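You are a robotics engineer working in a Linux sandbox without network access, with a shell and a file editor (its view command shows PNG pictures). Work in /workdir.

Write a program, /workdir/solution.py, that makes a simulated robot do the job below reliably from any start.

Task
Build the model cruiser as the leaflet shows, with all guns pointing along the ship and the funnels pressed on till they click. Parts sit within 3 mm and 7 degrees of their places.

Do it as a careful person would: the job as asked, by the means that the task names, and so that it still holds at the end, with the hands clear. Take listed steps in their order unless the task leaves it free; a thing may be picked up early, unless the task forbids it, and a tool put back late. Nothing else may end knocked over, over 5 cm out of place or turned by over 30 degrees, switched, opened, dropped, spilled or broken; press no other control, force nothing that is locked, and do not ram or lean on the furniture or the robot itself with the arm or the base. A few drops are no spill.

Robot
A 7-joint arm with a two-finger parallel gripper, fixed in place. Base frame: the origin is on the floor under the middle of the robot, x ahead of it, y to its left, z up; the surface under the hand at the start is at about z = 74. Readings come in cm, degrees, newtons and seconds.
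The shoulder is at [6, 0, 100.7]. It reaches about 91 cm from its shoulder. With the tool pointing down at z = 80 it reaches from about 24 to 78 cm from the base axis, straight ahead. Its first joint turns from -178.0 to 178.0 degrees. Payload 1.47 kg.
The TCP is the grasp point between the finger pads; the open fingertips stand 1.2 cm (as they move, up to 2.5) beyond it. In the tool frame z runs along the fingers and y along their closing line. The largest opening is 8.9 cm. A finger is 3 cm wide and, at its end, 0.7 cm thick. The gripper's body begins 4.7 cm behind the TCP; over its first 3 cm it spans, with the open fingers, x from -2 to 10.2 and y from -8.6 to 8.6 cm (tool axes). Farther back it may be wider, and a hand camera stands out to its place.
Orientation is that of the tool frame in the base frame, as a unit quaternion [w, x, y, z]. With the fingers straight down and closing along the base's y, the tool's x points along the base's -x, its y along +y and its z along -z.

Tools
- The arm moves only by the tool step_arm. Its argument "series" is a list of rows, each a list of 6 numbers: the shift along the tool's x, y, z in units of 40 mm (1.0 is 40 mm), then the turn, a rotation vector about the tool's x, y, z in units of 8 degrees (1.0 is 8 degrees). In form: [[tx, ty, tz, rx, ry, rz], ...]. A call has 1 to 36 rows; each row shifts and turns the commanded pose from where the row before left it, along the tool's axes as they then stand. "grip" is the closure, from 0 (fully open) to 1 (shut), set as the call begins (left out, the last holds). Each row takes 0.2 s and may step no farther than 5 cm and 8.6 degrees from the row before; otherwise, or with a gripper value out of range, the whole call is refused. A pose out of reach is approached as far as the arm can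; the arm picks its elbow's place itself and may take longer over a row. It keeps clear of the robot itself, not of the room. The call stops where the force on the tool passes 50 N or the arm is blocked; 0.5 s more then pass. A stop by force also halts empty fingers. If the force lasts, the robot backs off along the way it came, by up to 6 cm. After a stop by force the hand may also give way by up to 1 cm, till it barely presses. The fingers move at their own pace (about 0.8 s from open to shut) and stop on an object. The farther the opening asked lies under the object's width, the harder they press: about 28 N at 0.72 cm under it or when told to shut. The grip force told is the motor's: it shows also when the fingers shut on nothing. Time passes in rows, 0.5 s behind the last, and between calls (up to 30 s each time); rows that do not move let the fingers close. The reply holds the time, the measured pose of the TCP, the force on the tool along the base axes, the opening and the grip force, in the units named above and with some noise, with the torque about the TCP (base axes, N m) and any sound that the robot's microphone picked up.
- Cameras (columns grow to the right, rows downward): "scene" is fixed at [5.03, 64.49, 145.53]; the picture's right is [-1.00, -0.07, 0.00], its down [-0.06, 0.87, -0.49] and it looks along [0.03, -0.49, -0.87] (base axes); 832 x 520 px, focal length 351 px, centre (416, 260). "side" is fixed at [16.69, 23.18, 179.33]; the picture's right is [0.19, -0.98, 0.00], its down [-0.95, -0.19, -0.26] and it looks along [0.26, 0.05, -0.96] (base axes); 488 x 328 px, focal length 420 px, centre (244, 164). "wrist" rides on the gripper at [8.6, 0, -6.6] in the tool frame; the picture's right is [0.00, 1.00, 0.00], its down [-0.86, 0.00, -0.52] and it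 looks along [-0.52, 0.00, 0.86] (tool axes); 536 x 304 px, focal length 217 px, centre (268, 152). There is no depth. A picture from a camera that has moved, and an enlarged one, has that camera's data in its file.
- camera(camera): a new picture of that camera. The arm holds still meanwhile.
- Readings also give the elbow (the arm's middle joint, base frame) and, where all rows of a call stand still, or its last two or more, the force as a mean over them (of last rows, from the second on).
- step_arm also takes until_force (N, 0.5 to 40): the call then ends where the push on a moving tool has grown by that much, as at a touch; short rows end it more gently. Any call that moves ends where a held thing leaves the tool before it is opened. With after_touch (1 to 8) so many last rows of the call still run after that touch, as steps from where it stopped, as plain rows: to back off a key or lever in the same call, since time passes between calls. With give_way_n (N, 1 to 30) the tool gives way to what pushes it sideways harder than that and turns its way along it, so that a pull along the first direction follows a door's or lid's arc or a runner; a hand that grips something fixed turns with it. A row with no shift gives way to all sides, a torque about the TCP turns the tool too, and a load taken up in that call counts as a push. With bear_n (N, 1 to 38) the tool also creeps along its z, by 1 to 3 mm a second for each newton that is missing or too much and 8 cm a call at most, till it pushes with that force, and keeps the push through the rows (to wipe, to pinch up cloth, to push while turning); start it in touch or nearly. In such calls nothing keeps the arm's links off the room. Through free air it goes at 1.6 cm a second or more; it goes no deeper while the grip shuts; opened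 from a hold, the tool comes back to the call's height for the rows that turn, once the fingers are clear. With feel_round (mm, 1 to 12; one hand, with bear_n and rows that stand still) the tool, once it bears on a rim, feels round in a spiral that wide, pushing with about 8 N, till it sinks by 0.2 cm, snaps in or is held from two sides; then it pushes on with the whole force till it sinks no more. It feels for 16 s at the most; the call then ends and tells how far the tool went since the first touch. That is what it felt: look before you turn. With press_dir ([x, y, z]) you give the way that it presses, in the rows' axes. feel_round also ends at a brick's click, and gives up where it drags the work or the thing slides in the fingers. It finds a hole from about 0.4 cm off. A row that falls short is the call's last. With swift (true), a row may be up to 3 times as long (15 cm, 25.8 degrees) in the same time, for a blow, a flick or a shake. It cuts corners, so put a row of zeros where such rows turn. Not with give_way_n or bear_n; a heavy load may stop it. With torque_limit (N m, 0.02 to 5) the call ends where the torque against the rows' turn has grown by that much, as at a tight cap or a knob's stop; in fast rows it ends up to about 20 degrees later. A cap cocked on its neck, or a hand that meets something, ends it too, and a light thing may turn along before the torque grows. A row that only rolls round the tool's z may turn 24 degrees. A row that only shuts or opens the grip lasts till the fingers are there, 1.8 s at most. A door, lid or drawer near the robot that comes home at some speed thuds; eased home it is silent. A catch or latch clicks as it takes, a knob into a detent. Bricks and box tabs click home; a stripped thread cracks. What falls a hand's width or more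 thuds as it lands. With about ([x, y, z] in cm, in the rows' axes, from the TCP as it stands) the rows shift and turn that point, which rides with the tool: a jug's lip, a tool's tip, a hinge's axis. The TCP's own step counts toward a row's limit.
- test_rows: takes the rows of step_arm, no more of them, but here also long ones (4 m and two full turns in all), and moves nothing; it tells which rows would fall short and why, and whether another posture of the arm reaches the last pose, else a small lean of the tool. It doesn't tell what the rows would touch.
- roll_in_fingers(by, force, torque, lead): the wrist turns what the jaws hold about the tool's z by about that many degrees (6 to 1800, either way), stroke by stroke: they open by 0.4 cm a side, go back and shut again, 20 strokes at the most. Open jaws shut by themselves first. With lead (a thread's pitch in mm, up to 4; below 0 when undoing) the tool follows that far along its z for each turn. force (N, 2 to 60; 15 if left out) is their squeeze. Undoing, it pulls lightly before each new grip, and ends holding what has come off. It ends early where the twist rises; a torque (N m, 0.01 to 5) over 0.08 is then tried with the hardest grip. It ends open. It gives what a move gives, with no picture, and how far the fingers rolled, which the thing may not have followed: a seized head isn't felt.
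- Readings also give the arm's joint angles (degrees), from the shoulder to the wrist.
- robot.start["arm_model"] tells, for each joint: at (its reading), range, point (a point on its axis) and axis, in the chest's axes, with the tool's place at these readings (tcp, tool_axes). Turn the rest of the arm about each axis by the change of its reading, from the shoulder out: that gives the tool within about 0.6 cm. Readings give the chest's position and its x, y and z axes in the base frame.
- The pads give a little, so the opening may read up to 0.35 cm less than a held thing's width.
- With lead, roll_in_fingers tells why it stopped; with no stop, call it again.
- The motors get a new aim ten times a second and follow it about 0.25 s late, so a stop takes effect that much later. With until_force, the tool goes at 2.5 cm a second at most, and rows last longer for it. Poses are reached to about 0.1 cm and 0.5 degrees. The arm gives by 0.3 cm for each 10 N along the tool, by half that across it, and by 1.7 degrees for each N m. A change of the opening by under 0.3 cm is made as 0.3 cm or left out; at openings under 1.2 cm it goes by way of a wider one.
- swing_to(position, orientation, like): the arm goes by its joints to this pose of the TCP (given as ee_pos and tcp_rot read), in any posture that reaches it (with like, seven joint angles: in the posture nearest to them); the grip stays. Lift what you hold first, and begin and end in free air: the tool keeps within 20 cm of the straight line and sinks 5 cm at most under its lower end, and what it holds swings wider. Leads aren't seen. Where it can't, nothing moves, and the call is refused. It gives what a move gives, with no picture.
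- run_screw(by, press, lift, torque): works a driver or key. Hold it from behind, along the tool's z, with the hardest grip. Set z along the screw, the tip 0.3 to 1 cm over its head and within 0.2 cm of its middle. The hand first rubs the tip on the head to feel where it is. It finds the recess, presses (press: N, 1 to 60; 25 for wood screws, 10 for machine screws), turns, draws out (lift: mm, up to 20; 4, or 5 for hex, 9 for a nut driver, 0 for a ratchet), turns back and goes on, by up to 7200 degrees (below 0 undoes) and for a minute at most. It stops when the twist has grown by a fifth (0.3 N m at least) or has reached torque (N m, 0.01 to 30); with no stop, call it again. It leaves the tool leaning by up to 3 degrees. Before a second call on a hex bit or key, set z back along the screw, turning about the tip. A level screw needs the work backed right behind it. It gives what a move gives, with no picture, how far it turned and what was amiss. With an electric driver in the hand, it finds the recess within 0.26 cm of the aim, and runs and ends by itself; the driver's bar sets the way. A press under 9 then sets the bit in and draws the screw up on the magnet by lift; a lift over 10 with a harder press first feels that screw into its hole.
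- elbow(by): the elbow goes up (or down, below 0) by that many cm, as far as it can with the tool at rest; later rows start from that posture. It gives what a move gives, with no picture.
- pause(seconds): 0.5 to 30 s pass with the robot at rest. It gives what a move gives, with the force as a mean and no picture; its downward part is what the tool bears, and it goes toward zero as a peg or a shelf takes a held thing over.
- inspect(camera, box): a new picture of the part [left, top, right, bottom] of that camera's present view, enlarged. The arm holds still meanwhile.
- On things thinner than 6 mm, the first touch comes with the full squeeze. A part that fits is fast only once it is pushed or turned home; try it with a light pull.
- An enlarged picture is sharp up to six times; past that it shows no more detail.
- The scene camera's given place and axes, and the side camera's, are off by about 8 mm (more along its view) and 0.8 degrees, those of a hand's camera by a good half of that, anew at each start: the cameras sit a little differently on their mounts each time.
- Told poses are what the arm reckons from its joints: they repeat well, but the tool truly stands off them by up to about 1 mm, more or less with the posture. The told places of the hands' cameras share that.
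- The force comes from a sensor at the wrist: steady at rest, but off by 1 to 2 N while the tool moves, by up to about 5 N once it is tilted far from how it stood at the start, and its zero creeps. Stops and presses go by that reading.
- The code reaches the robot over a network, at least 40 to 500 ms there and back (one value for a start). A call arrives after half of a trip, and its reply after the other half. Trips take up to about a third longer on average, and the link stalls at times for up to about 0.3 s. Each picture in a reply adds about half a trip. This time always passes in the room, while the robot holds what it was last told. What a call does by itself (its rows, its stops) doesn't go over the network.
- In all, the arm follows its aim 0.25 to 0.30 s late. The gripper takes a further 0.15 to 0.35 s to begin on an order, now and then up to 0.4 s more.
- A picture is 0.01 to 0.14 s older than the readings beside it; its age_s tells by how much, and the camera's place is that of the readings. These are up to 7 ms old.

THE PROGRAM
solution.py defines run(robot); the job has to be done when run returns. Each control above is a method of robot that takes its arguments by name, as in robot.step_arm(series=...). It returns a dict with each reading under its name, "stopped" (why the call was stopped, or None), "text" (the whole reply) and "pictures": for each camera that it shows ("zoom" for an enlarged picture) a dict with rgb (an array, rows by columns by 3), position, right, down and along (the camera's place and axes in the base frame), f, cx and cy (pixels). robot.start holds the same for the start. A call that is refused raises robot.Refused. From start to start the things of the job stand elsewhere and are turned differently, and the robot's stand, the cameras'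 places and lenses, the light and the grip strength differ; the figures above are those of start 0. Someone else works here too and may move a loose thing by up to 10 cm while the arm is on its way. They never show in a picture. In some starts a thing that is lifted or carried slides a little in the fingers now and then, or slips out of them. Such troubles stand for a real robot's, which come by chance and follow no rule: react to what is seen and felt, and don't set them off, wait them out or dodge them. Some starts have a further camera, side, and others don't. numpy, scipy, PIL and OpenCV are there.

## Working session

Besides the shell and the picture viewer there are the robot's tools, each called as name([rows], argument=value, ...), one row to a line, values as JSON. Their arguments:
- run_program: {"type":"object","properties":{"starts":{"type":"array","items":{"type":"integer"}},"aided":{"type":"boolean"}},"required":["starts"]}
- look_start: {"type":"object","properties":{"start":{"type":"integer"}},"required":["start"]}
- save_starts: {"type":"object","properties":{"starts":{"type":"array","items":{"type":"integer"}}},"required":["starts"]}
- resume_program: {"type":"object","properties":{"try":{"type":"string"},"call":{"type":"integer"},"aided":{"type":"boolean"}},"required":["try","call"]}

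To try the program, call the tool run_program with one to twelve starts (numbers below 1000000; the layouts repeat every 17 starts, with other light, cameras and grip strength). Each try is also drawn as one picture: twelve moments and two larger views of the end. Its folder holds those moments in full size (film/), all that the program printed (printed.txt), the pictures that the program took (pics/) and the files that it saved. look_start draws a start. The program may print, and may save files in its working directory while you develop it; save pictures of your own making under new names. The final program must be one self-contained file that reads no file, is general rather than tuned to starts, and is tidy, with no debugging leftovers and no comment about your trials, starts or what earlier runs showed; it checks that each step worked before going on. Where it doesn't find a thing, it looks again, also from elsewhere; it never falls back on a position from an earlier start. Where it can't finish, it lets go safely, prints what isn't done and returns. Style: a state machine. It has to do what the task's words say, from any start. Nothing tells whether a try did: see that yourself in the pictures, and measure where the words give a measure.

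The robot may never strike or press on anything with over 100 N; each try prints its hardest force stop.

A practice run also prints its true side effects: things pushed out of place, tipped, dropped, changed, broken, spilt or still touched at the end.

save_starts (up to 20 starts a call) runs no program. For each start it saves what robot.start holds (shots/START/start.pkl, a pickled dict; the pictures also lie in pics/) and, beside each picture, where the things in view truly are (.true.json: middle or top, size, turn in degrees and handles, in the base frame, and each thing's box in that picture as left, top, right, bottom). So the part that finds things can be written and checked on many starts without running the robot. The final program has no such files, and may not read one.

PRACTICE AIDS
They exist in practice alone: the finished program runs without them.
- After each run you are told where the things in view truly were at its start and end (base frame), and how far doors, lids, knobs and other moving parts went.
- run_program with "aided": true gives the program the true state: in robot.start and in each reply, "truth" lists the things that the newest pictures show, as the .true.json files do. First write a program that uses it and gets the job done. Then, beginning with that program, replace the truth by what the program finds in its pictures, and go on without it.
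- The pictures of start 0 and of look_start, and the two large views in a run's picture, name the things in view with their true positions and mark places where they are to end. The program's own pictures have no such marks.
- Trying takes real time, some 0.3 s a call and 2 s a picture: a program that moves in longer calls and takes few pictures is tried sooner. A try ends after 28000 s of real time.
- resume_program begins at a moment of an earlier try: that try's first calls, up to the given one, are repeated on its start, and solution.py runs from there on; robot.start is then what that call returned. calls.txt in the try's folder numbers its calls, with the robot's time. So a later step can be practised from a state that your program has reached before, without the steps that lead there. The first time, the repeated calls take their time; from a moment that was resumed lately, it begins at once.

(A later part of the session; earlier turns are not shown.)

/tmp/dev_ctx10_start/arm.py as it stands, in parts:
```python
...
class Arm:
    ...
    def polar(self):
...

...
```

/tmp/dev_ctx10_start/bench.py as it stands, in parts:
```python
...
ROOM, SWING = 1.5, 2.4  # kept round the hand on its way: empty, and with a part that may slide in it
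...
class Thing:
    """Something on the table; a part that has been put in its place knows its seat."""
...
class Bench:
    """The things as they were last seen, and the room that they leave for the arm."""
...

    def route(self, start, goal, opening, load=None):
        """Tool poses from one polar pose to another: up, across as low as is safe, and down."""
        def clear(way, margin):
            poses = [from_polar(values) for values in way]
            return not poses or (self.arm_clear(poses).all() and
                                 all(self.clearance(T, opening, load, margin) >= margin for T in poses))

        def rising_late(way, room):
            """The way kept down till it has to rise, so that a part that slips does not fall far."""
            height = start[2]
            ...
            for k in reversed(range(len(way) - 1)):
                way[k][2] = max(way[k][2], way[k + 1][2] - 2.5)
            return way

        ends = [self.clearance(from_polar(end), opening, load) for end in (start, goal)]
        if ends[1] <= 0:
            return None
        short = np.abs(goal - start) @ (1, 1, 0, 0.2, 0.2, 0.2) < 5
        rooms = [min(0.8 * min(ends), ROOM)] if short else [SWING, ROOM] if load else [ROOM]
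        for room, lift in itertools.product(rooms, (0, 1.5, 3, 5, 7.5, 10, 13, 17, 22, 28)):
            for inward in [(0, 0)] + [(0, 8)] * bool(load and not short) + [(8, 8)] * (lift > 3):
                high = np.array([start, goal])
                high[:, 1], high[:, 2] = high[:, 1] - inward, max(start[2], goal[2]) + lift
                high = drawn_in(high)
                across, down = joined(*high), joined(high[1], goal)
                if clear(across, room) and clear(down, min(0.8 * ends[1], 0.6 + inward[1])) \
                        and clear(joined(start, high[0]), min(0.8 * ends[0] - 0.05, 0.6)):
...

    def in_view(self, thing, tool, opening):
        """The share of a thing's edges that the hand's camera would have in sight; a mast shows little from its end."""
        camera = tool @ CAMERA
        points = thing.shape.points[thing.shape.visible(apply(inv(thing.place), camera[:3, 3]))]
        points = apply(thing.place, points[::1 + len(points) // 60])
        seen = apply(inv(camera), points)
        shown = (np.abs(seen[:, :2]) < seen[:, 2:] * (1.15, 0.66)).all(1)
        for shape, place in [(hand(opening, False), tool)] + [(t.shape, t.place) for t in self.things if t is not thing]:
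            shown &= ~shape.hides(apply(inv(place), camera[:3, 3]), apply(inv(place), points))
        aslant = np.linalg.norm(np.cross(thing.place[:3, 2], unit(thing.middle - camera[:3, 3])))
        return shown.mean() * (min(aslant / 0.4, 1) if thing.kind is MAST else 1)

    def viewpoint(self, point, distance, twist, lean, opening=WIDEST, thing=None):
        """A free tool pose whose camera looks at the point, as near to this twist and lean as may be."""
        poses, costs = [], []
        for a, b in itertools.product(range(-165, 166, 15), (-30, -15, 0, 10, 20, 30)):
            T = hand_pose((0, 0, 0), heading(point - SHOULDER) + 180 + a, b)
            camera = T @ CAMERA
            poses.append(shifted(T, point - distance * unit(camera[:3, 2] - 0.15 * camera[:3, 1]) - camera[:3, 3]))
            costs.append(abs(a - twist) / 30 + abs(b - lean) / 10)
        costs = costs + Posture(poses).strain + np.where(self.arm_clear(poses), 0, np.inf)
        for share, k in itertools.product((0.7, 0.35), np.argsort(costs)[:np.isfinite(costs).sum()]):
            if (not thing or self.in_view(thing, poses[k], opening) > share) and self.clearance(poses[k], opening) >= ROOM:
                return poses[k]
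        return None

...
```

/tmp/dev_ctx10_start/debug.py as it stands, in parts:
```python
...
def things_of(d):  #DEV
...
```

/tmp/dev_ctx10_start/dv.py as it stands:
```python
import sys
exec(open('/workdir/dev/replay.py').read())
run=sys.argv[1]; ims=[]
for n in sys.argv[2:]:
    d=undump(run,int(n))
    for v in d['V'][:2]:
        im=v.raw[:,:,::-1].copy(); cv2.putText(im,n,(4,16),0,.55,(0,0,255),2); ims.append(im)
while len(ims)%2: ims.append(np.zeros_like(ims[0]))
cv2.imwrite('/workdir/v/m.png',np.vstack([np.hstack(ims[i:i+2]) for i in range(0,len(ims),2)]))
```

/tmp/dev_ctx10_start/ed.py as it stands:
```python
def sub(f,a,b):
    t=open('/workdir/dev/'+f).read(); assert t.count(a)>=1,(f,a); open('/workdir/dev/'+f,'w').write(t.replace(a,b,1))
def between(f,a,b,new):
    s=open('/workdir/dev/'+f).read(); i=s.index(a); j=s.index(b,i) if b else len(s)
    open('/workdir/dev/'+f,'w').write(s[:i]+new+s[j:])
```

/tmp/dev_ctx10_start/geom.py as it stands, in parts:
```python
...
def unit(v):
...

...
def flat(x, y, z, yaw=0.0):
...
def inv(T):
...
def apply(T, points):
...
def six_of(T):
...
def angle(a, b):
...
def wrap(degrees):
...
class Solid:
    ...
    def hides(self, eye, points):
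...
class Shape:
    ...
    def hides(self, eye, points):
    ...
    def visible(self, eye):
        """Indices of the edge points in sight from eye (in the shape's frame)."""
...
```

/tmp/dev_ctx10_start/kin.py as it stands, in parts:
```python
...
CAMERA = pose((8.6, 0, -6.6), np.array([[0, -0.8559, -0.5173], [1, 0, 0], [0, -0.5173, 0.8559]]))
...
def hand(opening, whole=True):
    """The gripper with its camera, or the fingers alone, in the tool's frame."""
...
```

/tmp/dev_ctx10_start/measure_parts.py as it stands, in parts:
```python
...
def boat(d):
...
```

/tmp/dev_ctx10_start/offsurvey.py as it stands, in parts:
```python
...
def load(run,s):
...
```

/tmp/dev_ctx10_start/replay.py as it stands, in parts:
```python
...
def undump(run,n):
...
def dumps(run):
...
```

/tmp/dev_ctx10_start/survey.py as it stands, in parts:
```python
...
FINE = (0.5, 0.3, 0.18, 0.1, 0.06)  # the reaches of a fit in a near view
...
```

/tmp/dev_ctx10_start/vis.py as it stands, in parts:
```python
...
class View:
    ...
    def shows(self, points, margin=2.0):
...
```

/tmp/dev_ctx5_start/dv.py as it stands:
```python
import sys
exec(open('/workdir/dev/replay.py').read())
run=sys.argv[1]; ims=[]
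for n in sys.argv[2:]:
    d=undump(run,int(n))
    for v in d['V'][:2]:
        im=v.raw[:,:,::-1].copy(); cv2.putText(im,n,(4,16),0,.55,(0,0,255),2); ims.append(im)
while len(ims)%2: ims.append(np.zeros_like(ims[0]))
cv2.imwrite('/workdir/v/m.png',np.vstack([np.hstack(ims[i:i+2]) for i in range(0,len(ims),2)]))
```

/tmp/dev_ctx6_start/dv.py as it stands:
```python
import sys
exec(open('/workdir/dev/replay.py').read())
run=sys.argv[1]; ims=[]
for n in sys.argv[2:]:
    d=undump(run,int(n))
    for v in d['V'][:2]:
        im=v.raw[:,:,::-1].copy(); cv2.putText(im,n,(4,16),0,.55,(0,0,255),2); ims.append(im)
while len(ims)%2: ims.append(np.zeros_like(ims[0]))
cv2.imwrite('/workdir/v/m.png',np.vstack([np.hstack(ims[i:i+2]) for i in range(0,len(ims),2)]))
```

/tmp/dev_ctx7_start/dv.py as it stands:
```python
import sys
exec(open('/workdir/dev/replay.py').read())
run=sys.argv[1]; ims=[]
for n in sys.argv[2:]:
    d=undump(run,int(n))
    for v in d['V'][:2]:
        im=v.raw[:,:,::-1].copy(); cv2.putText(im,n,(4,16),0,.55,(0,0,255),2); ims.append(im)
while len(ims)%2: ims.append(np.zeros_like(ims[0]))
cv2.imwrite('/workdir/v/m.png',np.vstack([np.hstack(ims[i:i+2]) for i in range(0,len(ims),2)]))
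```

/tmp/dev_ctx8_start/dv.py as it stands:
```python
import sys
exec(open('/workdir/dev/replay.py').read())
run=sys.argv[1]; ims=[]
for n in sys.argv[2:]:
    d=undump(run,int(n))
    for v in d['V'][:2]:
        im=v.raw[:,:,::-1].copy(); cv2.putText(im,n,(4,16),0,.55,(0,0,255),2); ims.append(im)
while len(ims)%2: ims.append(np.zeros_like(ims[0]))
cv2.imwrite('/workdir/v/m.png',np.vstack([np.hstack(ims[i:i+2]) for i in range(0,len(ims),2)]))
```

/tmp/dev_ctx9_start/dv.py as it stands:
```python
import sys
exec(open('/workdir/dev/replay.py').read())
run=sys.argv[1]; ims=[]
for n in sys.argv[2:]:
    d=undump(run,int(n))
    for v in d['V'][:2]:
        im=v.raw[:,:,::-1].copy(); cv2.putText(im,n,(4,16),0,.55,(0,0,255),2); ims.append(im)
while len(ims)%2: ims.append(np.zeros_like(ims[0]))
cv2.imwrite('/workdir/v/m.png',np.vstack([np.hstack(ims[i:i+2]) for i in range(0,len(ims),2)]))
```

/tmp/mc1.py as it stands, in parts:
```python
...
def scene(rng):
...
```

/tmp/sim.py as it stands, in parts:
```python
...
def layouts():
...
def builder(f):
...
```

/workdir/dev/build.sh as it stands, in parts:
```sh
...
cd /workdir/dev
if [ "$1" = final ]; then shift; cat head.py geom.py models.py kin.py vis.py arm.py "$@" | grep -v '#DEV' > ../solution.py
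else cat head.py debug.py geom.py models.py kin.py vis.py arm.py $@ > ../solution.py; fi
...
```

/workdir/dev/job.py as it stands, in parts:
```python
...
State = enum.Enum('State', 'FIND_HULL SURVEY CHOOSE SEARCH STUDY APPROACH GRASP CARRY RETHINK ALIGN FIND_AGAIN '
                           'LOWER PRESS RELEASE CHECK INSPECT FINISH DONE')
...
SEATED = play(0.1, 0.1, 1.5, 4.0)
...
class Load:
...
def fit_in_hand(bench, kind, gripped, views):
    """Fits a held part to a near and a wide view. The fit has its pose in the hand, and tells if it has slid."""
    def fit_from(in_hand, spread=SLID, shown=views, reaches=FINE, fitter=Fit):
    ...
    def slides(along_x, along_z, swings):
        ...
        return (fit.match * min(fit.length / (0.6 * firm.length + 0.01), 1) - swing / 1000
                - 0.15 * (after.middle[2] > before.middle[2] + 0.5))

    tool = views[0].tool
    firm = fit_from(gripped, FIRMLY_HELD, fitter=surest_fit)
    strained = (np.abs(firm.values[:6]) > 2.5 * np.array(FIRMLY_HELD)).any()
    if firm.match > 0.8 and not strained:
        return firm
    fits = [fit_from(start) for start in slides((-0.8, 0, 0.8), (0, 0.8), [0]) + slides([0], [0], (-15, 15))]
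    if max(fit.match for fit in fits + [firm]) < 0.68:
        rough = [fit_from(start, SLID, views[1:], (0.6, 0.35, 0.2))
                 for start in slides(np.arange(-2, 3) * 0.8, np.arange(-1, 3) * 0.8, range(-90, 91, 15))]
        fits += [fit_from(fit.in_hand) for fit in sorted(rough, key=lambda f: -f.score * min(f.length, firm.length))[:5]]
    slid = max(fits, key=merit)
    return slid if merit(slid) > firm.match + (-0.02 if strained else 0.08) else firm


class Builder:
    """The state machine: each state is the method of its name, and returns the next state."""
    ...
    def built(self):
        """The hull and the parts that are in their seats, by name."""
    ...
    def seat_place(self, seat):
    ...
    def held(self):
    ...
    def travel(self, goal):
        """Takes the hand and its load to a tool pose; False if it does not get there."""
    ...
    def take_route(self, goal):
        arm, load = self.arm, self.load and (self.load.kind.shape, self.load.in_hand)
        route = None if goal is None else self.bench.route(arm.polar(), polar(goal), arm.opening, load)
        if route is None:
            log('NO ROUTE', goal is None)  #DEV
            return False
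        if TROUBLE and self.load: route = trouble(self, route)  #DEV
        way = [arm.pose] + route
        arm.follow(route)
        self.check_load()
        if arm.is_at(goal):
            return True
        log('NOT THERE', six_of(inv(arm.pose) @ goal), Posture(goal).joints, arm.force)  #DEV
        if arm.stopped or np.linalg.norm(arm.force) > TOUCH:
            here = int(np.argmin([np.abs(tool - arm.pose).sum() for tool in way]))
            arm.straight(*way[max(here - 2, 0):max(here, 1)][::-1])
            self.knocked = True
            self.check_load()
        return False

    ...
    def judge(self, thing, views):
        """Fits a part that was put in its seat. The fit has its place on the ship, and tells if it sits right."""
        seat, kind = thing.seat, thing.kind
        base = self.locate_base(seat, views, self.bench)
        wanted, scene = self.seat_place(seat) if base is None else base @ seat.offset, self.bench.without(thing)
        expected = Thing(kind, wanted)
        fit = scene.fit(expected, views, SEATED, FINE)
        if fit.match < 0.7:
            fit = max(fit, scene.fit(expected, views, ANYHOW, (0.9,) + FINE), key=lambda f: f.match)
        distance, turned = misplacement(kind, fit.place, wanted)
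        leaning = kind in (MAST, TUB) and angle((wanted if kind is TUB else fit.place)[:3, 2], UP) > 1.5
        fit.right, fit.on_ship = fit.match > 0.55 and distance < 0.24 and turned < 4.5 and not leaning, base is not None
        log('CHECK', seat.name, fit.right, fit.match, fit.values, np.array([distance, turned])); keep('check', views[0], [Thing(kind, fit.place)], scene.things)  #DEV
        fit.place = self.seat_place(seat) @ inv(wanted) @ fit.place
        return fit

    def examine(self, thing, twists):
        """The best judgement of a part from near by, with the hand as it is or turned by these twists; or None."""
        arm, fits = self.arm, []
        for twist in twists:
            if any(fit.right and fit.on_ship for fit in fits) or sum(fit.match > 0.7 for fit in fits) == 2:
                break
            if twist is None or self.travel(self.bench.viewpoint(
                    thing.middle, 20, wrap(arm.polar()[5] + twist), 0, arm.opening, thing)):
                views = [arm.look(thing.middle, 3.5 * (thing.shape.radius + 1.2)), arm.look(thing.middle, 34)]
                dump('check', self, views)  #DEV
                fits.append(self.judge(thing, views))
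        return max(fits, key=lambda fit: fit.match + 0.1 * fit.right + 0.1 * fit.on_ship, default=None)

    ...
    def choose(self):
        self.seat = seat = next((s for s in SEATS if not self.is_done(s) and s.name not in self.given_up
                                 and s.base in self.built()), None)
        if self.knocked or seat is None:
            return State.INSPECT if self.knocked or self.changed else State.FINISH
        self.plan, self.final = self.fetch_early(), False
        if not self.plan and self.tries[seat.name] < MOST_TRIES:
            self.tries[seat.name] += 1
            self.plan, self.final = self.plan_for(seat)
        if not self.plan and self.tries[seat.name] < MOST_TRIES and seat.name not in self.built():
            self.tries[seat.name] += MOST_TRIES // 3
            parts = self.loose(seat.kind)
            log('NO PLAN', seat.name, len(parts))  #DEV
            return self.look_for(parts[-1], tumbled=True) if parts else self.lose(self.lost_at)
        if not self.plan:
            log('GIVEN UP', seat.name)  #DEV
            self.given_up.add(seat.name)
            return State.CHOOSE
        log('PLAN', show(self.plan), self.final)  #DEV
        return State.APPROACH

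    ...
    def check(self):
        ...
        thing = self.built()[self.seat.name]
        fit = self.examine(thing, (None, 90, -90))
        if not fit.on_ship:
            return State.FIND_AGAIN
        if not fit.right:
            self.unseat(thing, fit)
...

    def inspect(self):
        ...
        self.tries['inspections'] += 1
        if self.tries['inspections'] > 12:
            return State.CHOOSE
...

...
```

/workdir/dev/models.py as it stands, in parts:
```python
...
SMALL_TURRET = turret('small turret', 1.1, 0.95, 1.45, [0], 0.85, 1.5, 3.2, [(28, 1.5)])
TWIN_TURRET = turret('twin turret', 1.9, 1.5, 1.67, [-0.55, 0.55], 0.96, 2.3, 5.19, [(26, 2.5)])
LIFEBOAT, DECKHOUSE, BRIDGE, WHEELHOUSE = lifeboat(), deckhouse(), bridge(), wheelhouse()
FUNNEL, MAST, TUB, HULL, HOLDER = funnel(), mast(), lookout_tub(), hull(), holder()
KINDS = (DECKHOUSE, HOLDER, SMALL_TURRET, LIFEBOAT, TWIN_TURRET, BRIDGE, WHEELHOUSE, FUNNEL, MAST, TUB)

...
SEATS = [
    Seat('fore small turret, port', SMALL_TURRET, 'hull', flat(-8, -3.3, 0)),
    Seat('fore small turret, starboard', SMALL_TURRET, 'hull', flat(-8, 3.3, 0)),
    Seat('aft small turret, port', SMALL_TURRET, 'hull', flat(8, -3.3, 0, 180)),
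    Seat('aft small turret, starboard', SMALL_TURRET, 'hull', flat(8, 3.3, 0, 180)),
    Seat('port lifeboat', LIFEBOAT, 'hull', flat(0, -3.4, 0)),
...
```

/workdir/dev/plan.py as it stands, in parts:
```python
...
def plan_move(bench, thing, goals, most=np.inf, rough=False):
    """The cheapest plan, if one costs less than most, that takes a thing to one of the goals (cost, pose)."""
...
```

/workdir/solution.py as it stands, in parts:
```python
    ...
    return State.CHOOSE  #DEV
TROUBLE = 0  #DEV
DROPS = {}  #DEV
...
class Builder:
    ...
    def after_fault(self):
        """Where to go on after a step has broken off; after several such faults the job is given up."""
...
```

View /workdir/v/m.png

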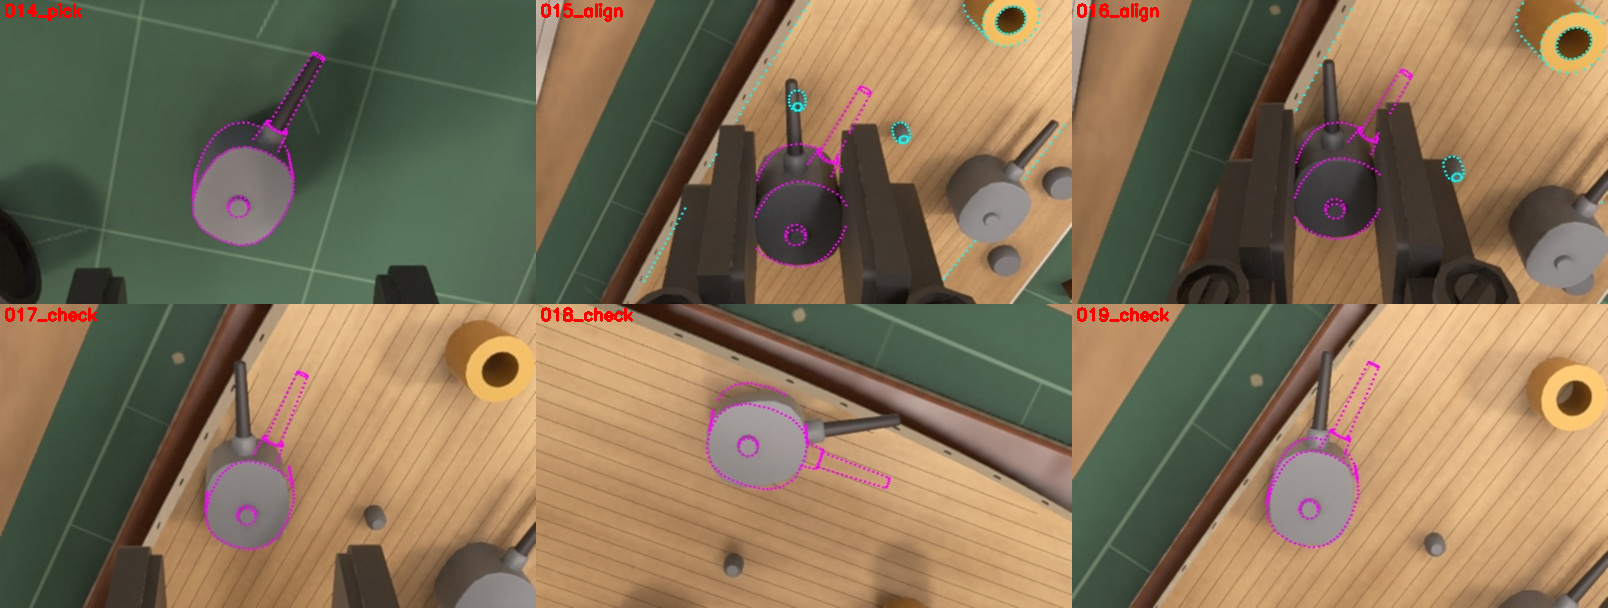

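```bash
cd /workdir; cat > /tmp/reseat.py <<'E'
__name__='x'
exec(open('/tmp/sim.py').read())
L=layouts()
for n in map(int,sys.argv[1:]):
    done=set()
    for f in L[n]:
        B=builder(f); st=B.seat.name if B.seat else 'end'
        if st not in ('deckhouse','bridge','fore mast','end') or st in done: continue
        done.add(st); out=[]
        for s in SEATS:
            if s.kind not in (SMALL_TURRET,TWIN_TURRET): continue
            t=B.built()[s.name]; old=t.place; t.place=old@flat(0,0,0,6); t.seat=None
            p=plan_move(B.bench,t,[(0.0,B.seat_place(s))]); out.append('%5.1f'%p.cost if p else '  -  ')
            t.place,t.seat=old,s
        print(n,'%-10s'%st,*out,flush=True)
E
export OMP_NUM_THREADS=1 OPENBLAS_NUM_THREADS=1; timeout 500 python3 /tmp/reseat.py 13 8 > /tmp/r0.txt & timeout 500 python3 /tmp/reseat.py 1 2 > /tmp/r1.txt; wait; cat /tmp/r0.txt /tmp/r1.txt; sed -n 60,110p dev/vis.py
```

```text
13 deckhouse    0.5   0.2   0.4   0.3   0.1   0.1
13 bridge       7.1   6.3   6.3   7.1   0.1   0.1
13 fore mast    -     -     6.5   7.2   0.1   0.1
13 end          -     -     6.7   7.3   0.7   0.6
8 deckhouse    0.5   0.2   0.4   0.3   0.1   0.1
8 bridge       7.1   6.3   6.3   7.1   0.1   0.1
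8 fore mast    -     -     6.5   7.2   0.1   0.1
8 end          -     -     7.1   7.3   0.6   0.6
1 deckhouse    4.0   8.2   2.3   6.7   9.0   4.9
1 bridge      10.2   -     6.7  11.1   9.0   4.9
1 fore mast    -     -     6.7   -     9.4   4.9
1 end          -     -     6.7   -     -     5.1
2 deckhouse    0.5   3.4   0.4   3.8   1.7   1.8
2 bridge       7.1   7.0   6.3   8.4   1.7   1.8
2 fore mast    -     -     6.5   -     1.7   1.8
2 end          -     -     6.7   -     3.7   6.4
        mask = np.ones(self.image.shape[:2], np.uint8)
        for shape, place in self.fingers + [(t.shape, inv(self.camera) @ t.place) for t in things]:
            for corners in (apply(place, solid.corners) for solid in shape.solids):
                if corners[:, 2].min() > 0.5:
                    cv2.fillConvexPoly(mask, cv2.convexHull(self.pixels(corners).round().astype(np.int32)), 0)
        return mask

    def paints(self, thing, others=()):
        """(paint, colour, area in pixels, how far it faces upward) for each patch of a thing that is in sight."""
        shape, sighting = thing.shape, self.sighting(thing.shape, thing.place, others)
        points, faces = (np.concatenate([patch[k] for patch in shape.patches]) for k in (1, 2))
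        which = np.repeat(np.arange(len(shape.patches)), [len(patch.points) for patch in shape.patches])
        eye, seen = inv(sighting.place)[:3, 3], apply(sighting.place, points)
        areas = (faces * unit(eye - points)).sum(1)
        keep = areas > 0.25 * np.linalg.norm(faces, axis=1)
        keep[keep] = ~shape.hides(eye, points[keep]) & sighting.unblocked(seen[keep])
        colours, areas = self.colours(self.pixels(seen)) + 4, areas * (self.f / seen[:, 2]) ** 2
        found = [(patch.paint, keep & (which == k)) for k, patch in enumerate(shape.patches)]
        return [(paint, np.median(colours[own], axis=0), areas[own].sum(), np.median(unit(faces[own]) @ thing.place[2, :3]))
                for paint, own in found if areas[own].sum() > 8]


class Sighting:
    """A shape in a view, with its pose in the camera's frame.

    blockers are the shapes, with such poses, that may hide it; swell is by how much blur makes it look fatter.
    """

    def __init__(self, view, shape, place, blockers=(), swell=0.0):
        self.view, self.shape, self.place, self.blockers, self.swell = view, shape, place, blockers, swell

    def points(self, index):
        return apply(self.place, self.shape.points[index] + self.swell * self.shape.outward[index])

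    def unblocked(self, points):
        """Which points of the camera's frame are in the picture, with no blocker before them."""
        keep = self.view.holds(self.view.pixels(points), 3) & (points[:, 2] > 2)
        for shape, place in self.blockers:
            back = inv(place)
            if keep.any():
                keep[keep] = ~shape.hides(back[:3, 3], apply(back, points[keep]))
        return keep

    def pixels(self, index):
        return self.view.pixels(self.points(index))

    def samples(self):
        """The edge points in sight: indices, pixels, normals, lengths (px) and pixels per cm."""
        index = self.shape.visible(inv(self.place)[:3, 3])
        index = index[self.unblocked(apply(self.place, self.shape.points[index]))]
        points = self.points(index)
```

```bash
cd /workdir; python3 - <<'E'
exec(open('dev/ed.py').read())
# rooms
sub('bench.py','''    def route(self, start, goal, opening, load=None):
        """Tool poses from one polar pose to another: up, across as low as is safe, and down."""''','''    def route(self, start, goal, opening, load=None, rooms=(ROOM,)):
        """Tool poses from one polar pose to another: up, across with the first of the rooms that can be had, and down."""''')
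sub('bench.py',"rooms = [min(0.8 * min(ends), ROOM)] if short else [SWING, ROOM] if load else [ROOM]","rooms = [min(0.8 * min(ends), ROOM)] if short else rooms")
sub('job.py',"""        arm, load = self.arm, self.load and (self.load.kind.shape, self.load.in_hand)
        route = None if goal is None else self.bench.route(arm.polar(), polar(goal), arm.opening, load)
""","""        arm, load = self.arm, self.load
        carried = ((load.kind.shape, load.in_hand), (2 * SWING,) * load.rough + (SWING, ROOM)) if load else ()
        route = None if goal is None else self.bench.route(arm.polar(), polar(goal), arm.opening, *carried)
""")
# in hand
sub('job.py',"""    fits = [fit_from(start) for start in slides((-0.8, 0, 0.8), (0, 0.8), [0]) + slides([0], [0], (-15, 15))]
""","""    twisted = [gripped @ flat(0, 0, 0, yaw) for yaw in (-28, -14, 14, 28) if kind in TURRETS]
    fits = [fit_from(start) for start in slides((-0.8, 0, 0.8), (0, 0.8), [0]) + slides([0], [0], (-15, 15)) + twisted]
""")
sub('job.py',"""            if angle(held.place[:3, 2], before.place[:3, 2]) > 8 or \\
""","""            if np.linalg.norm(six_of(inv(before.place) @ held.place)[3:]) > 8 or \\
""")
sub('models.py',"""KINDS = (DECKHOUSE,""","""TURRETS = (SMALL_TURRET, TWIN_TURRET)
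KINDS = (DECKHOUSE,""")
# judge
sub('job.py',"""        fit = scene.fit(expected, views, SEATED, FINE)
        if fit.match < 0.7:
""","""        fit = scene.fit(expected, views, SEATED, FINE)
        if kind in TURRETS:  # it may have turned on its peg
            yaws = (-6, 6) if fit.match > 0.7 else range(6, 360, 12)
            turned = [scene.fit(Thing(kind, wanted @ flat(0, 0, 0, yaw)), views, SEATED, FINE[1:], Fit) for yaw in yaws]
            fit = max([fit] + turned, key=lambda f: f.match + 0.03 * (f is fit))
        if fit.match < 0.7:
""")
sub('job.py',"""        if self.knocked or seat is None:
            return State.INSPECT if self.knocked or self.changed else State.FINISH
""","""        shuts_in = seat and seat.kind in (DECKHOUSE, BRIDGE) and not self.tries[seat.name]  # the small turrets
        if self.knocked or self.changed and (shuts_in or not seat):
            return State.INSPECT
        if not seat:
            return State.FINISH
""")
sub('job.py',"self.tries['inspections'] > 12","self.tries['inspections'] > 20")
E
cat > /tmp/tj.py <<'E'
exec(open('/workdir/dev/replay.py').read())
import sys
LOGS=[]
def log(*a): LOGS.append(a)
def judge(run,n,name):
    d=undump(run,n); B=Builder.__new__(Builder); B.bench=d['bench']
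    t=B.built()[name]; t0=time.time(); f=B.judge(t,d['V']); print(run,n,name,f.right,'%.2f'%f.match,LOGS[-1][-1].round(2),'%.1fs'%(time.time()-t0))
for n in (13,14,15,20): judge('036_start87',n,'aft small turret, starboard')
for n,k in dumps('036_start81'):
    if n>57 and k=='inspect' or n in (62,63):
        try:
            d=undump('036_start81',n); t=[t for t in d['bench'].things if t.seat and t.seat.name=='fore small turret, starboard'][0]
            if d['bench'].in_view(t,d['V'][0].tool,d['V'][0].opening)>.4 and d['V'][0].shows(t.middle): judge('036_start81',n,'fore small turret, starboard')
        except IndexError: pass
for n in (11,12):
    d=undump('036_start87',n); f=fit_in_hand(d['bench'],SMALL_TURRET,d['load']['gripped'],d['V']); print(f.match,f.slid,six_of(inv(d['load']['gripped'])@f.in_hand).round(2))
E
python3 /tmp/tj.py
```

```text
036_start87 13 aft small turret, starboard False 0.82 [ 0.04 28.8 ] 1.3s
036_start87 14 aft small turret, starboard False 0.85 [ 0.02 29.08] 1.2s
036_start87 15 aft small turret, starboard False 0.85 [ 0.07 28.84] 1.2s
036_start87 20 aft small turret, starboard True 0.84 [0.06 0.76] 0.5s
036_start81 58 fore small turret, starboard False 0.74 [0.03 6.28] 0.9s
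036_start81 59 fore small turret, starboard True 0.81 [0.03 0.62] 0.6s
036_start81 61 fore small turret, starboard False 0.76 [0.04 5.63] 0.6s
036_start81 62 fore small turret, starboard False 0.79 [0.03 6.04] 1.0s
036_start81 63 fore small turret, starboard False 0.76 [0.04 6.95] 0.9s
036_start81 65 fore small turret, starboard False 0.73 [0.03 6.32] 0.9s
036_start81 66 fore small turret, starboard True 0.79 [0.03 0.8 ] 0.6s
036_start81 68 fore small turret, starboard False 0.78 [0.04 5.49] 0.6s
036_start81 72 fore small turret, starboard False 0.76 [0.03 6.37] 0.9s
036_start81 73 fore small turret, starboard True 0.83 [0.03 0.56] 0.6s
036_start81 75 fore small turret, starboard False 0.77 [0.03 6.05] 1.0s
036_start81 79 fore small turret, starboard False 0.75 [0.03 6.4 ] 0.5s
036_start81 80 fore small turret, starboard True 0.82 [0.03 0.76] 0.6s
0.7843233973798925 True [ 0.25  0.11 -0.    0.32 -0.38 30.55]
0.7760590178496825 True [ 0.23  0.1   0.02  0.1  -0.   30.55]
```

```bash
cd /workdir; python3 dev/dv.py 036_start81 58 59 79 80
```

```text
(no output)
```

View /workdir/v/m.png

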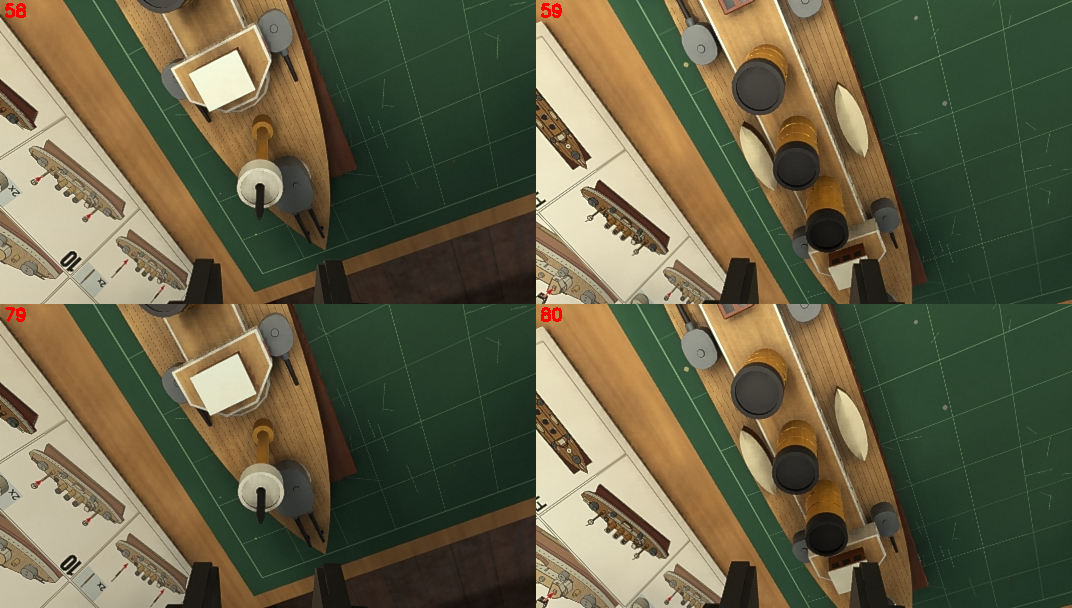

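```bash
cd /workdir; python3 - <<'E'
exec(open('dev/ed.py').read())
between('bench.py',"    def in_view(","    def viewpoint(",'''    def in_view(self, thing, tool, opening):
        """The share of a thing's edges that the hand's camera would have in sight.

        It counts less for a mast seen from its end, and nothing for a turret whose muzzle is hidden.
        """
        camera = tool @ CAMERA
        own = thing.shape.points[thing.shape.visible(apply(inv(thing.place), camera[:3, 3]))]
        own = own[::1 + len(own) // 60]
        points = apply(thing.place, own)
        seen = apply(inv(camera), points)
        shown = (np.abs(seen[:, :2]) < seen[:, 2:] * (1.15, 0.66)).all(1)
        for shape, place in [(hand(opening, False), tool)] + [(t.shape, t.place) for t in self.things if t is not thing]:
            shown &= ~shape.hides(apply(inv(place), camera[:3, 3]), apply(inv(place), points))
        if thing.kind in TURRETS:
            return shown.mean() * (shown[own[:, 0] < thing.shape.low[0] + 1.2].sum() > 1)
        aslant = np.linalg.norm(np.cross(thing.place[:3, 2], unit(thing.middle - camera[:3, 3])))
        return shown.mean() * (min(aslant / 0.4, 1) if thing.kind is MAST else 1)

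''')
sub('job.py',"""            if twist is None or self.travel(self.bench.viewpoint(
                    thing.middle, 20, wrap(arm.polar()[5] + twist), 0, arm.opening, thing)):
""","""            if self.bench.in_view(thing, arm.pose, arm.opening) > 0.2 if twist is None else self.travel(
                    self.bench.viewpoint(thing.middle, 20, wrap(arm.polar()[5] + twist), 0, arm.opening, thing)):
""")
sub('job.py',"""        if not fit.on_ship:
            return State.FIND_AGAIN
""","""        if not fit or not fit.on_ship:
            return State.FIND_AGAIN
""")
E
cat > /tmp/tv.py <<'E'
exec(open('/workdir/dev/replay.py').read())
st=collections.defaultdict(list)
for run in sorted(glob.glob('/workdir/runs/03[36]_*')):
    for f in sorted(glob.glob(run+'/d*_check.pkl')):
        d=pickle.load(open(f,'rb'))
        if not d['seat']: continue
        b=Bench(things_of(d)); t=[t for t in b.things if t.seat and t.seat.name==d['seat']]
        if t: st[t[0].kind.name].append(b.in_view(t[0],d['views'][0][0],d['views'][0][3]))
for k,v in st.items(): print(k,len(v),np.sort(v)[:6].round(2),np.median(v).round(2))
E
python3 /tmp/tv.py
```

```text
small turret 82 [1. 1. 1. 1. 1. 1.] 1.0
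lifeboat 40 [1. 1. 1. 1. 1. 1.] 1.0
twin turret 40 [1. 1. 1. 1. 1. 1.] 1.0
deckhouse 20 [0.85 0.85 0.86 0.86 0.88 0.88] 0.88
bridge 20 [1. 1. 1. 1. 1. 1.] 1.0
wheelhouse 20 [1. 1. 1. 1. 1. 1.] 1.0
funnel 60 [1. 1. 1. 1. 1. 1.] 1.0
mast 40 [0.11 0.62 0.63 0.64 0.83 0.83] 0.83
lookout tub 40 [0.92 0.92 0.92 0.93 0.94 0.94] 0.94
```

```bash
cd /workdir; python3 /tmp/stats.py 036 033 2>&1 | cut -c1-200 | head -60; grep -c . runs/036_start88/log.txt; grep -n "SEARCHED\|STUDIED" runs/036_start88/log.txt | head -5;  grep -n "cand" runs/036_start88/log.txt | sed -n 1,200p | awk '$4>0.3 || $5>0.3' | head -0; grep -B1 "   found" runs/036_*/log.txt | grep cand | awk '{n=$3; if ($4 !~ /^[0-9]/) {n=$3" "$4; s=$5} else s=$4; print s, n, $1}' | sed 's/runs.//' | sort -n | head -12
```

```text
-dist       bridge        n=  43 med -0.05  worst -0.13(81) -0.12(85) -0.12(77) -0.12(81) -0.12(81) -0.11(81) -0.10(78)
-dist       deckhouse     n=  43 med -0.06  worst -0.16(91) -0.13(85) -0.13(81) -0.12(81) -0.11(79) -0.11(79) -0.11(95)
-dist       funnel        n= 129 med -0.03  worst -0.21(88) -0.21(92) -0.20(79) -0.18(85) -0.16(89) -0.16(88) -0.16(92)
-dist       lifeboat      n=  85 med -0.03  worst -0.07(89) -0.06(89) -0.06(83) -0.06(95) -0.05(79) -0.05(91) -0.05(87)
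-dist       lookout tub   n=  87 med -0.08  worst -0.14(83) -0.14(92) -0.12(86) -0.12(91) -0.11(85) -0.11(85) -0.11(83)
-dist       mast          n=  86 med -0.03  worst -0.09(79) -0.08(92) -0.07(80) -0.06(80) -0.06(91) -0.06(81) -0.06(81)
-dist       small turret  n= 181 med -0.04  worst -0.34(87) -0.14(87) -0.12(79) -0.10(91) -0.10(87) -0.10(96) -0.09(78)
-dist       twin turret   n=  86 med -0.06  worst -0.12(80) -0.11(79) -0.11(89) -0.11(89) -0.11(83) -0.11(90) -0.11(93)
-dist       wheelhouse    n=  43 med -0.03  worst -0.14(77) -0.14(88) -0.12(91) -0.10(89) -0.09(78) -0.08(80) -0.08(86)
-turn       bridge        n=  43 med -0.54  worst -2.59(77) -2.27(80) -2.25(81) -2.24(81) -2.10(93) -2.04(81) -1.75(81)
-turn       deckhouse     n=  43 med -0.69  worst -2.04(95) -1.72(79) -1.48(89) -1.45(81) -1.25(88) -1.17(80) -1.12(81)
-turn       funnel        n= 129 med -0.29  worst -1.46(79) -1.17(88) -0.81(88) -0.72(79) -0.70(79) -0.70(79) -0.67(93)
-turn       lifeboat      n=  85 med -0.47  worst -3.19(91) -2.72(87) -1.81(95) -1.32(88) -1.21(78) -1.10(79) -1.09(88)
-turn       lookout tub   n=  87 med -0.22  worst -8.35(89) -1.84(86) -0.90(92) -0.77(88) -0.74(89) -0.72(86) -0.66(88)
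-turn       mast          n=  86 med -0.37  worst -0.88(92) -0.80(92) -0.78(80) -0.75(82) -0.74(95) -0.73(95) -0.69(88)
-turn       small turret  n= 181 med -0.59  worst -10.52(87) -9.64(87) -6.95(81) -6.78(81) -6.46(81) -6.24(81) -6.10(81)
-turn       twin turret   n=  86 med -0.60  worst -1.36(96) -1.18(79) -1.03(85) -1.02(92) -1.02(93) -0.94(86) -0.92(92)
-turn       wheelhouse    n=  43 med -0.62  worst -1.63(80) -1.32(86) -1.28(79) -1.05(92) -1.04(81) -0.99(88) -0.97(91)
check       bridge        n=  43 med 0.92  worst 0.82(92) 0.82(91) 0.86(96) 0.87(85) 0.87(89) 0.87(86) 0.87(85)
check       deckhouse     n=  43 med 0.89  worst 0.78(92) 0.79(88) 0.81(85) 0.81(79) 0.83(88) 0.84(84) 0.85(77)
check       funnel        n= 129 med 0.83  worst 0.60(79) 0.60(92) 0.61(88) 0.62(85) 0.65(85) 0.65(79) 0.66(88)
check       lifeboat      n=  85 med 0.95  worst 0.82(86) 0.88(92) 0.89(78) 0.89(95) 0.90(89) 0.90(90) 0.90(86)
check       lookout tub   n=  87 med 0.91  worst 0.71(89) 0.74(85) 0.77(89) 0.78(92) 0.80(88) 0.80(85) 0.81(82)
check       mast          n=  86 med 0.86  worst 0.69(86) 0.71(88) 0.73(85) 0.76(81) 0.76(85) 0.76(91) 0.76(85)
check       small turret  n= 181 med 0.82  worst 0.49(87) 0.53(87) 0.54(87) 0.70(81) 0.71(79) 0.72(88) 0.72(79)
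check       twin turret   n=  86 med 0.83  worst 0.68(88) 0.71(85) 0.71(91) 0.71(82) 0.72(90) 0.73(95) 0.75(92)
check       wheelhouse    n=  43 med 0.92  worst 0.83(86) 0.84(91) 0.88(88) 0.88(79) 0.88(84) 0.89(86) 0.89(81)
held        bridge        n=  41 med 0.84  worst 0.74(79) 0.76(91) 0.76(88) 0.77(89) 0.78(79) 0.78(89) 0.78(91)
held        deckhouse     n=  42 med 0.85  worst 0.77(79) 0.78(85) 0.81(88) 0.82(92) 0.82(84) 0.83(84) 0.83(81)
held        funnel        n= 134 med 0.84  worst 0.64(79) 0.70(79) 0.71(79) 0.71(79) 0.72(88) 0.72(96) 0.74(80)
held        lifeboat      n=  81 med 0.79  worst 0.64(89) 0.65(92) 0.66(92) 0.66(81) 0.67(85) 0.68(83) 0.68(79)
held        lookout tub   n=  85 med 0.75  worst 0.64(88) 0.65(85) 0.66(88) 0.67(85) 0.68(84) 0.68(79) 0.68(77)
held        mast          n=  80 med 0.77  worst 0.64(85) 0.67(88) 0.68(85) 0.68(88) 0.69(86) 0.69(86) 0.70(91)
held        small turret  n= 170 med 0.76  worst 0.50(87) 0.52(87) 0.65(79) 0.66(88) 0.66(88) 0.66(92) 0.67(79)
held        twin turret   n=  84 med 0.78  worst 0.59(79) 0.60(91) 0.60(79) 0.63(91) 0.64(88) 0.64(92) 0.65(89)
held        wheelhouse    n=  41 med 0.87  worst 0.74(88) 0.75(79) 0.75(82) 0.77(87) 0.78(87) 0.78(90) 0.79(79)
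seen match  bridge        n=  23 med 0.94  worst 0.89(82) 0.90(79) 0.91(86) 0.91(88) 0.92(88) 0.92(92) 0.92(85)
seen match  deckhouse     n=  23 med 0.85  worst 0.76(88) 0.77(92) 0.79(76) 0.80(80) 0.81(85) 0.81(86) 0.82(84)
seen match  funnel        n=  74 med 0.83  worst 0.13(79) 0.73(81) 0.74(81) 0.75(85) 0.75(88) 0.76(87) 0.76(80)
seen match  lifeboat      n=  45 med 0.88  worst 0.09(96) 0.84(81) 0.84(86) 0.85(85) 0.86(92) 0.86(88) 0.86(92)
seen match  lookout tub   n=  44 med 0.93  worst 0.58(86) 0.90(79) 0.90(85) 0.91(88) 0.91(96) 0.91(83) 0.91(95)
seen match  mast          n=  40 med 0.90  worst 0.80(85) 0.84(82) 0.86(88) 0.86(85) 0.86(79) 0.87(81) 0.87(92)
seen match  small turret  n=  84 med 0.81  worst 0.14(85) 0.44(91) 0.68(91) 0.69(79) 0.69(85) 0.74(86) 0.75(96)
seen match  twin turret   n=  46 med 0.82  worst 0.09(90) 0.70(82) 0.75(85) 0.76(79) 0.76(88) 0.76(85) 0.77(80)
seen match  wheelhouse    n=  21 med 0.94  worst 0.87(82) 0.89(84) 0.90(90) 0.90(85) 0.90(89) 0.91(92) 0.92(81)
seen score  bridge        n=  23 med 0.86  worst 0.72(78) 0.81(85) 0.82(95) 0.82(83) 0.84(89) 0.84(84) 0.85(88)
seen score  deckhouse     n=  23 med 0.78  worst 0.68(87) 0.69(88) 0.70(78) 0.71(92) 0.71(91) 0.72(85) 0.74(84)
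seen score  funnel        n=  74 med 0.78  worst 0.08(79) 0.60(88) 0.67(88) 0.69(79) 0.71(96) 0.71(96) 0.72(81)
seen score  lifeboat      n=  45 med 0.82  worst 0.04(96) 0.66(78) 0.70(95) 0.72(78) 0.76(89) 0.77(86) 0.78(87)
seen score  lookout tub   n=  44 med 0.85  worst 0.57(95) 0.57(78) 0.58(86) 0.69(85) 0.69(78) 0.76(85) 0.76(78)
seen score  mast          n=  40 med 0.81  worst 0.72(92) 0.74(82) 0.75(83) 0.75(90) 0.75(90) 0.75(77) 0.75(85)
seen score  small turret  n=  84 med 0.76  worst 0.06(85) 0.39(91) 0.60(91) 0.63(79) 0.63(85) 0.65(77) 0.66(79)
seen score  twin turret   n=  46 med 0.76  worst 0.04(90) 0.62(82) 0.67(90) 0.69(77) 0.70(79) 0.70(81) 0.70(78)
seen score  wheelhouse    n=  21 med 0.86  worst 0.76(82) 0.80(85) 0.80(90) 0.81(83) 0.82(78) 0.83(84) 0.85(89)
ship                      n=1520 med 0.82  worst 0.68(79) 0.68(92) 0.68(85) 0.69(79) 0.69(92) 0.69(85) 0.69(88)
1255
130:  49.6 SEARCHED []
139:  50.8 STUDIED twin turret 0.706 0.736 [21.15 59.97 74.91] [0.01 0.   1.  ]
660: 116.3 SEARCHED []
holder cand mast 036_start77/log.txt-
holder cand mast 036_start81/log.txt-
holder cand mast 036_start82/log.txt-
holder cand mast 036_start83/log.txt-
holder cand mast 036_start84/log.txt-
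holder cand mast 036_start87/log.txt-
holder cand mast 036_start88/log.txt-
holder cand mast 036_start90/log.txt-
holder cand mast 036_start92/log.txt-
holder cand mast 036_start93/log.txt-
holder cand mast 036_start95/log.txt-
holder cand mast 036_start96/log.txt-
```

```bash
cd /workdir
dev/b && sed -i 's/^TROUBLE = 0 /TROUBLE = 0.33 /' solution.py; grep -n "^TROUBLE" solution.py
```

```text
2380 ../solution.py
67:TROUBLE = 0.33  #DEV
```

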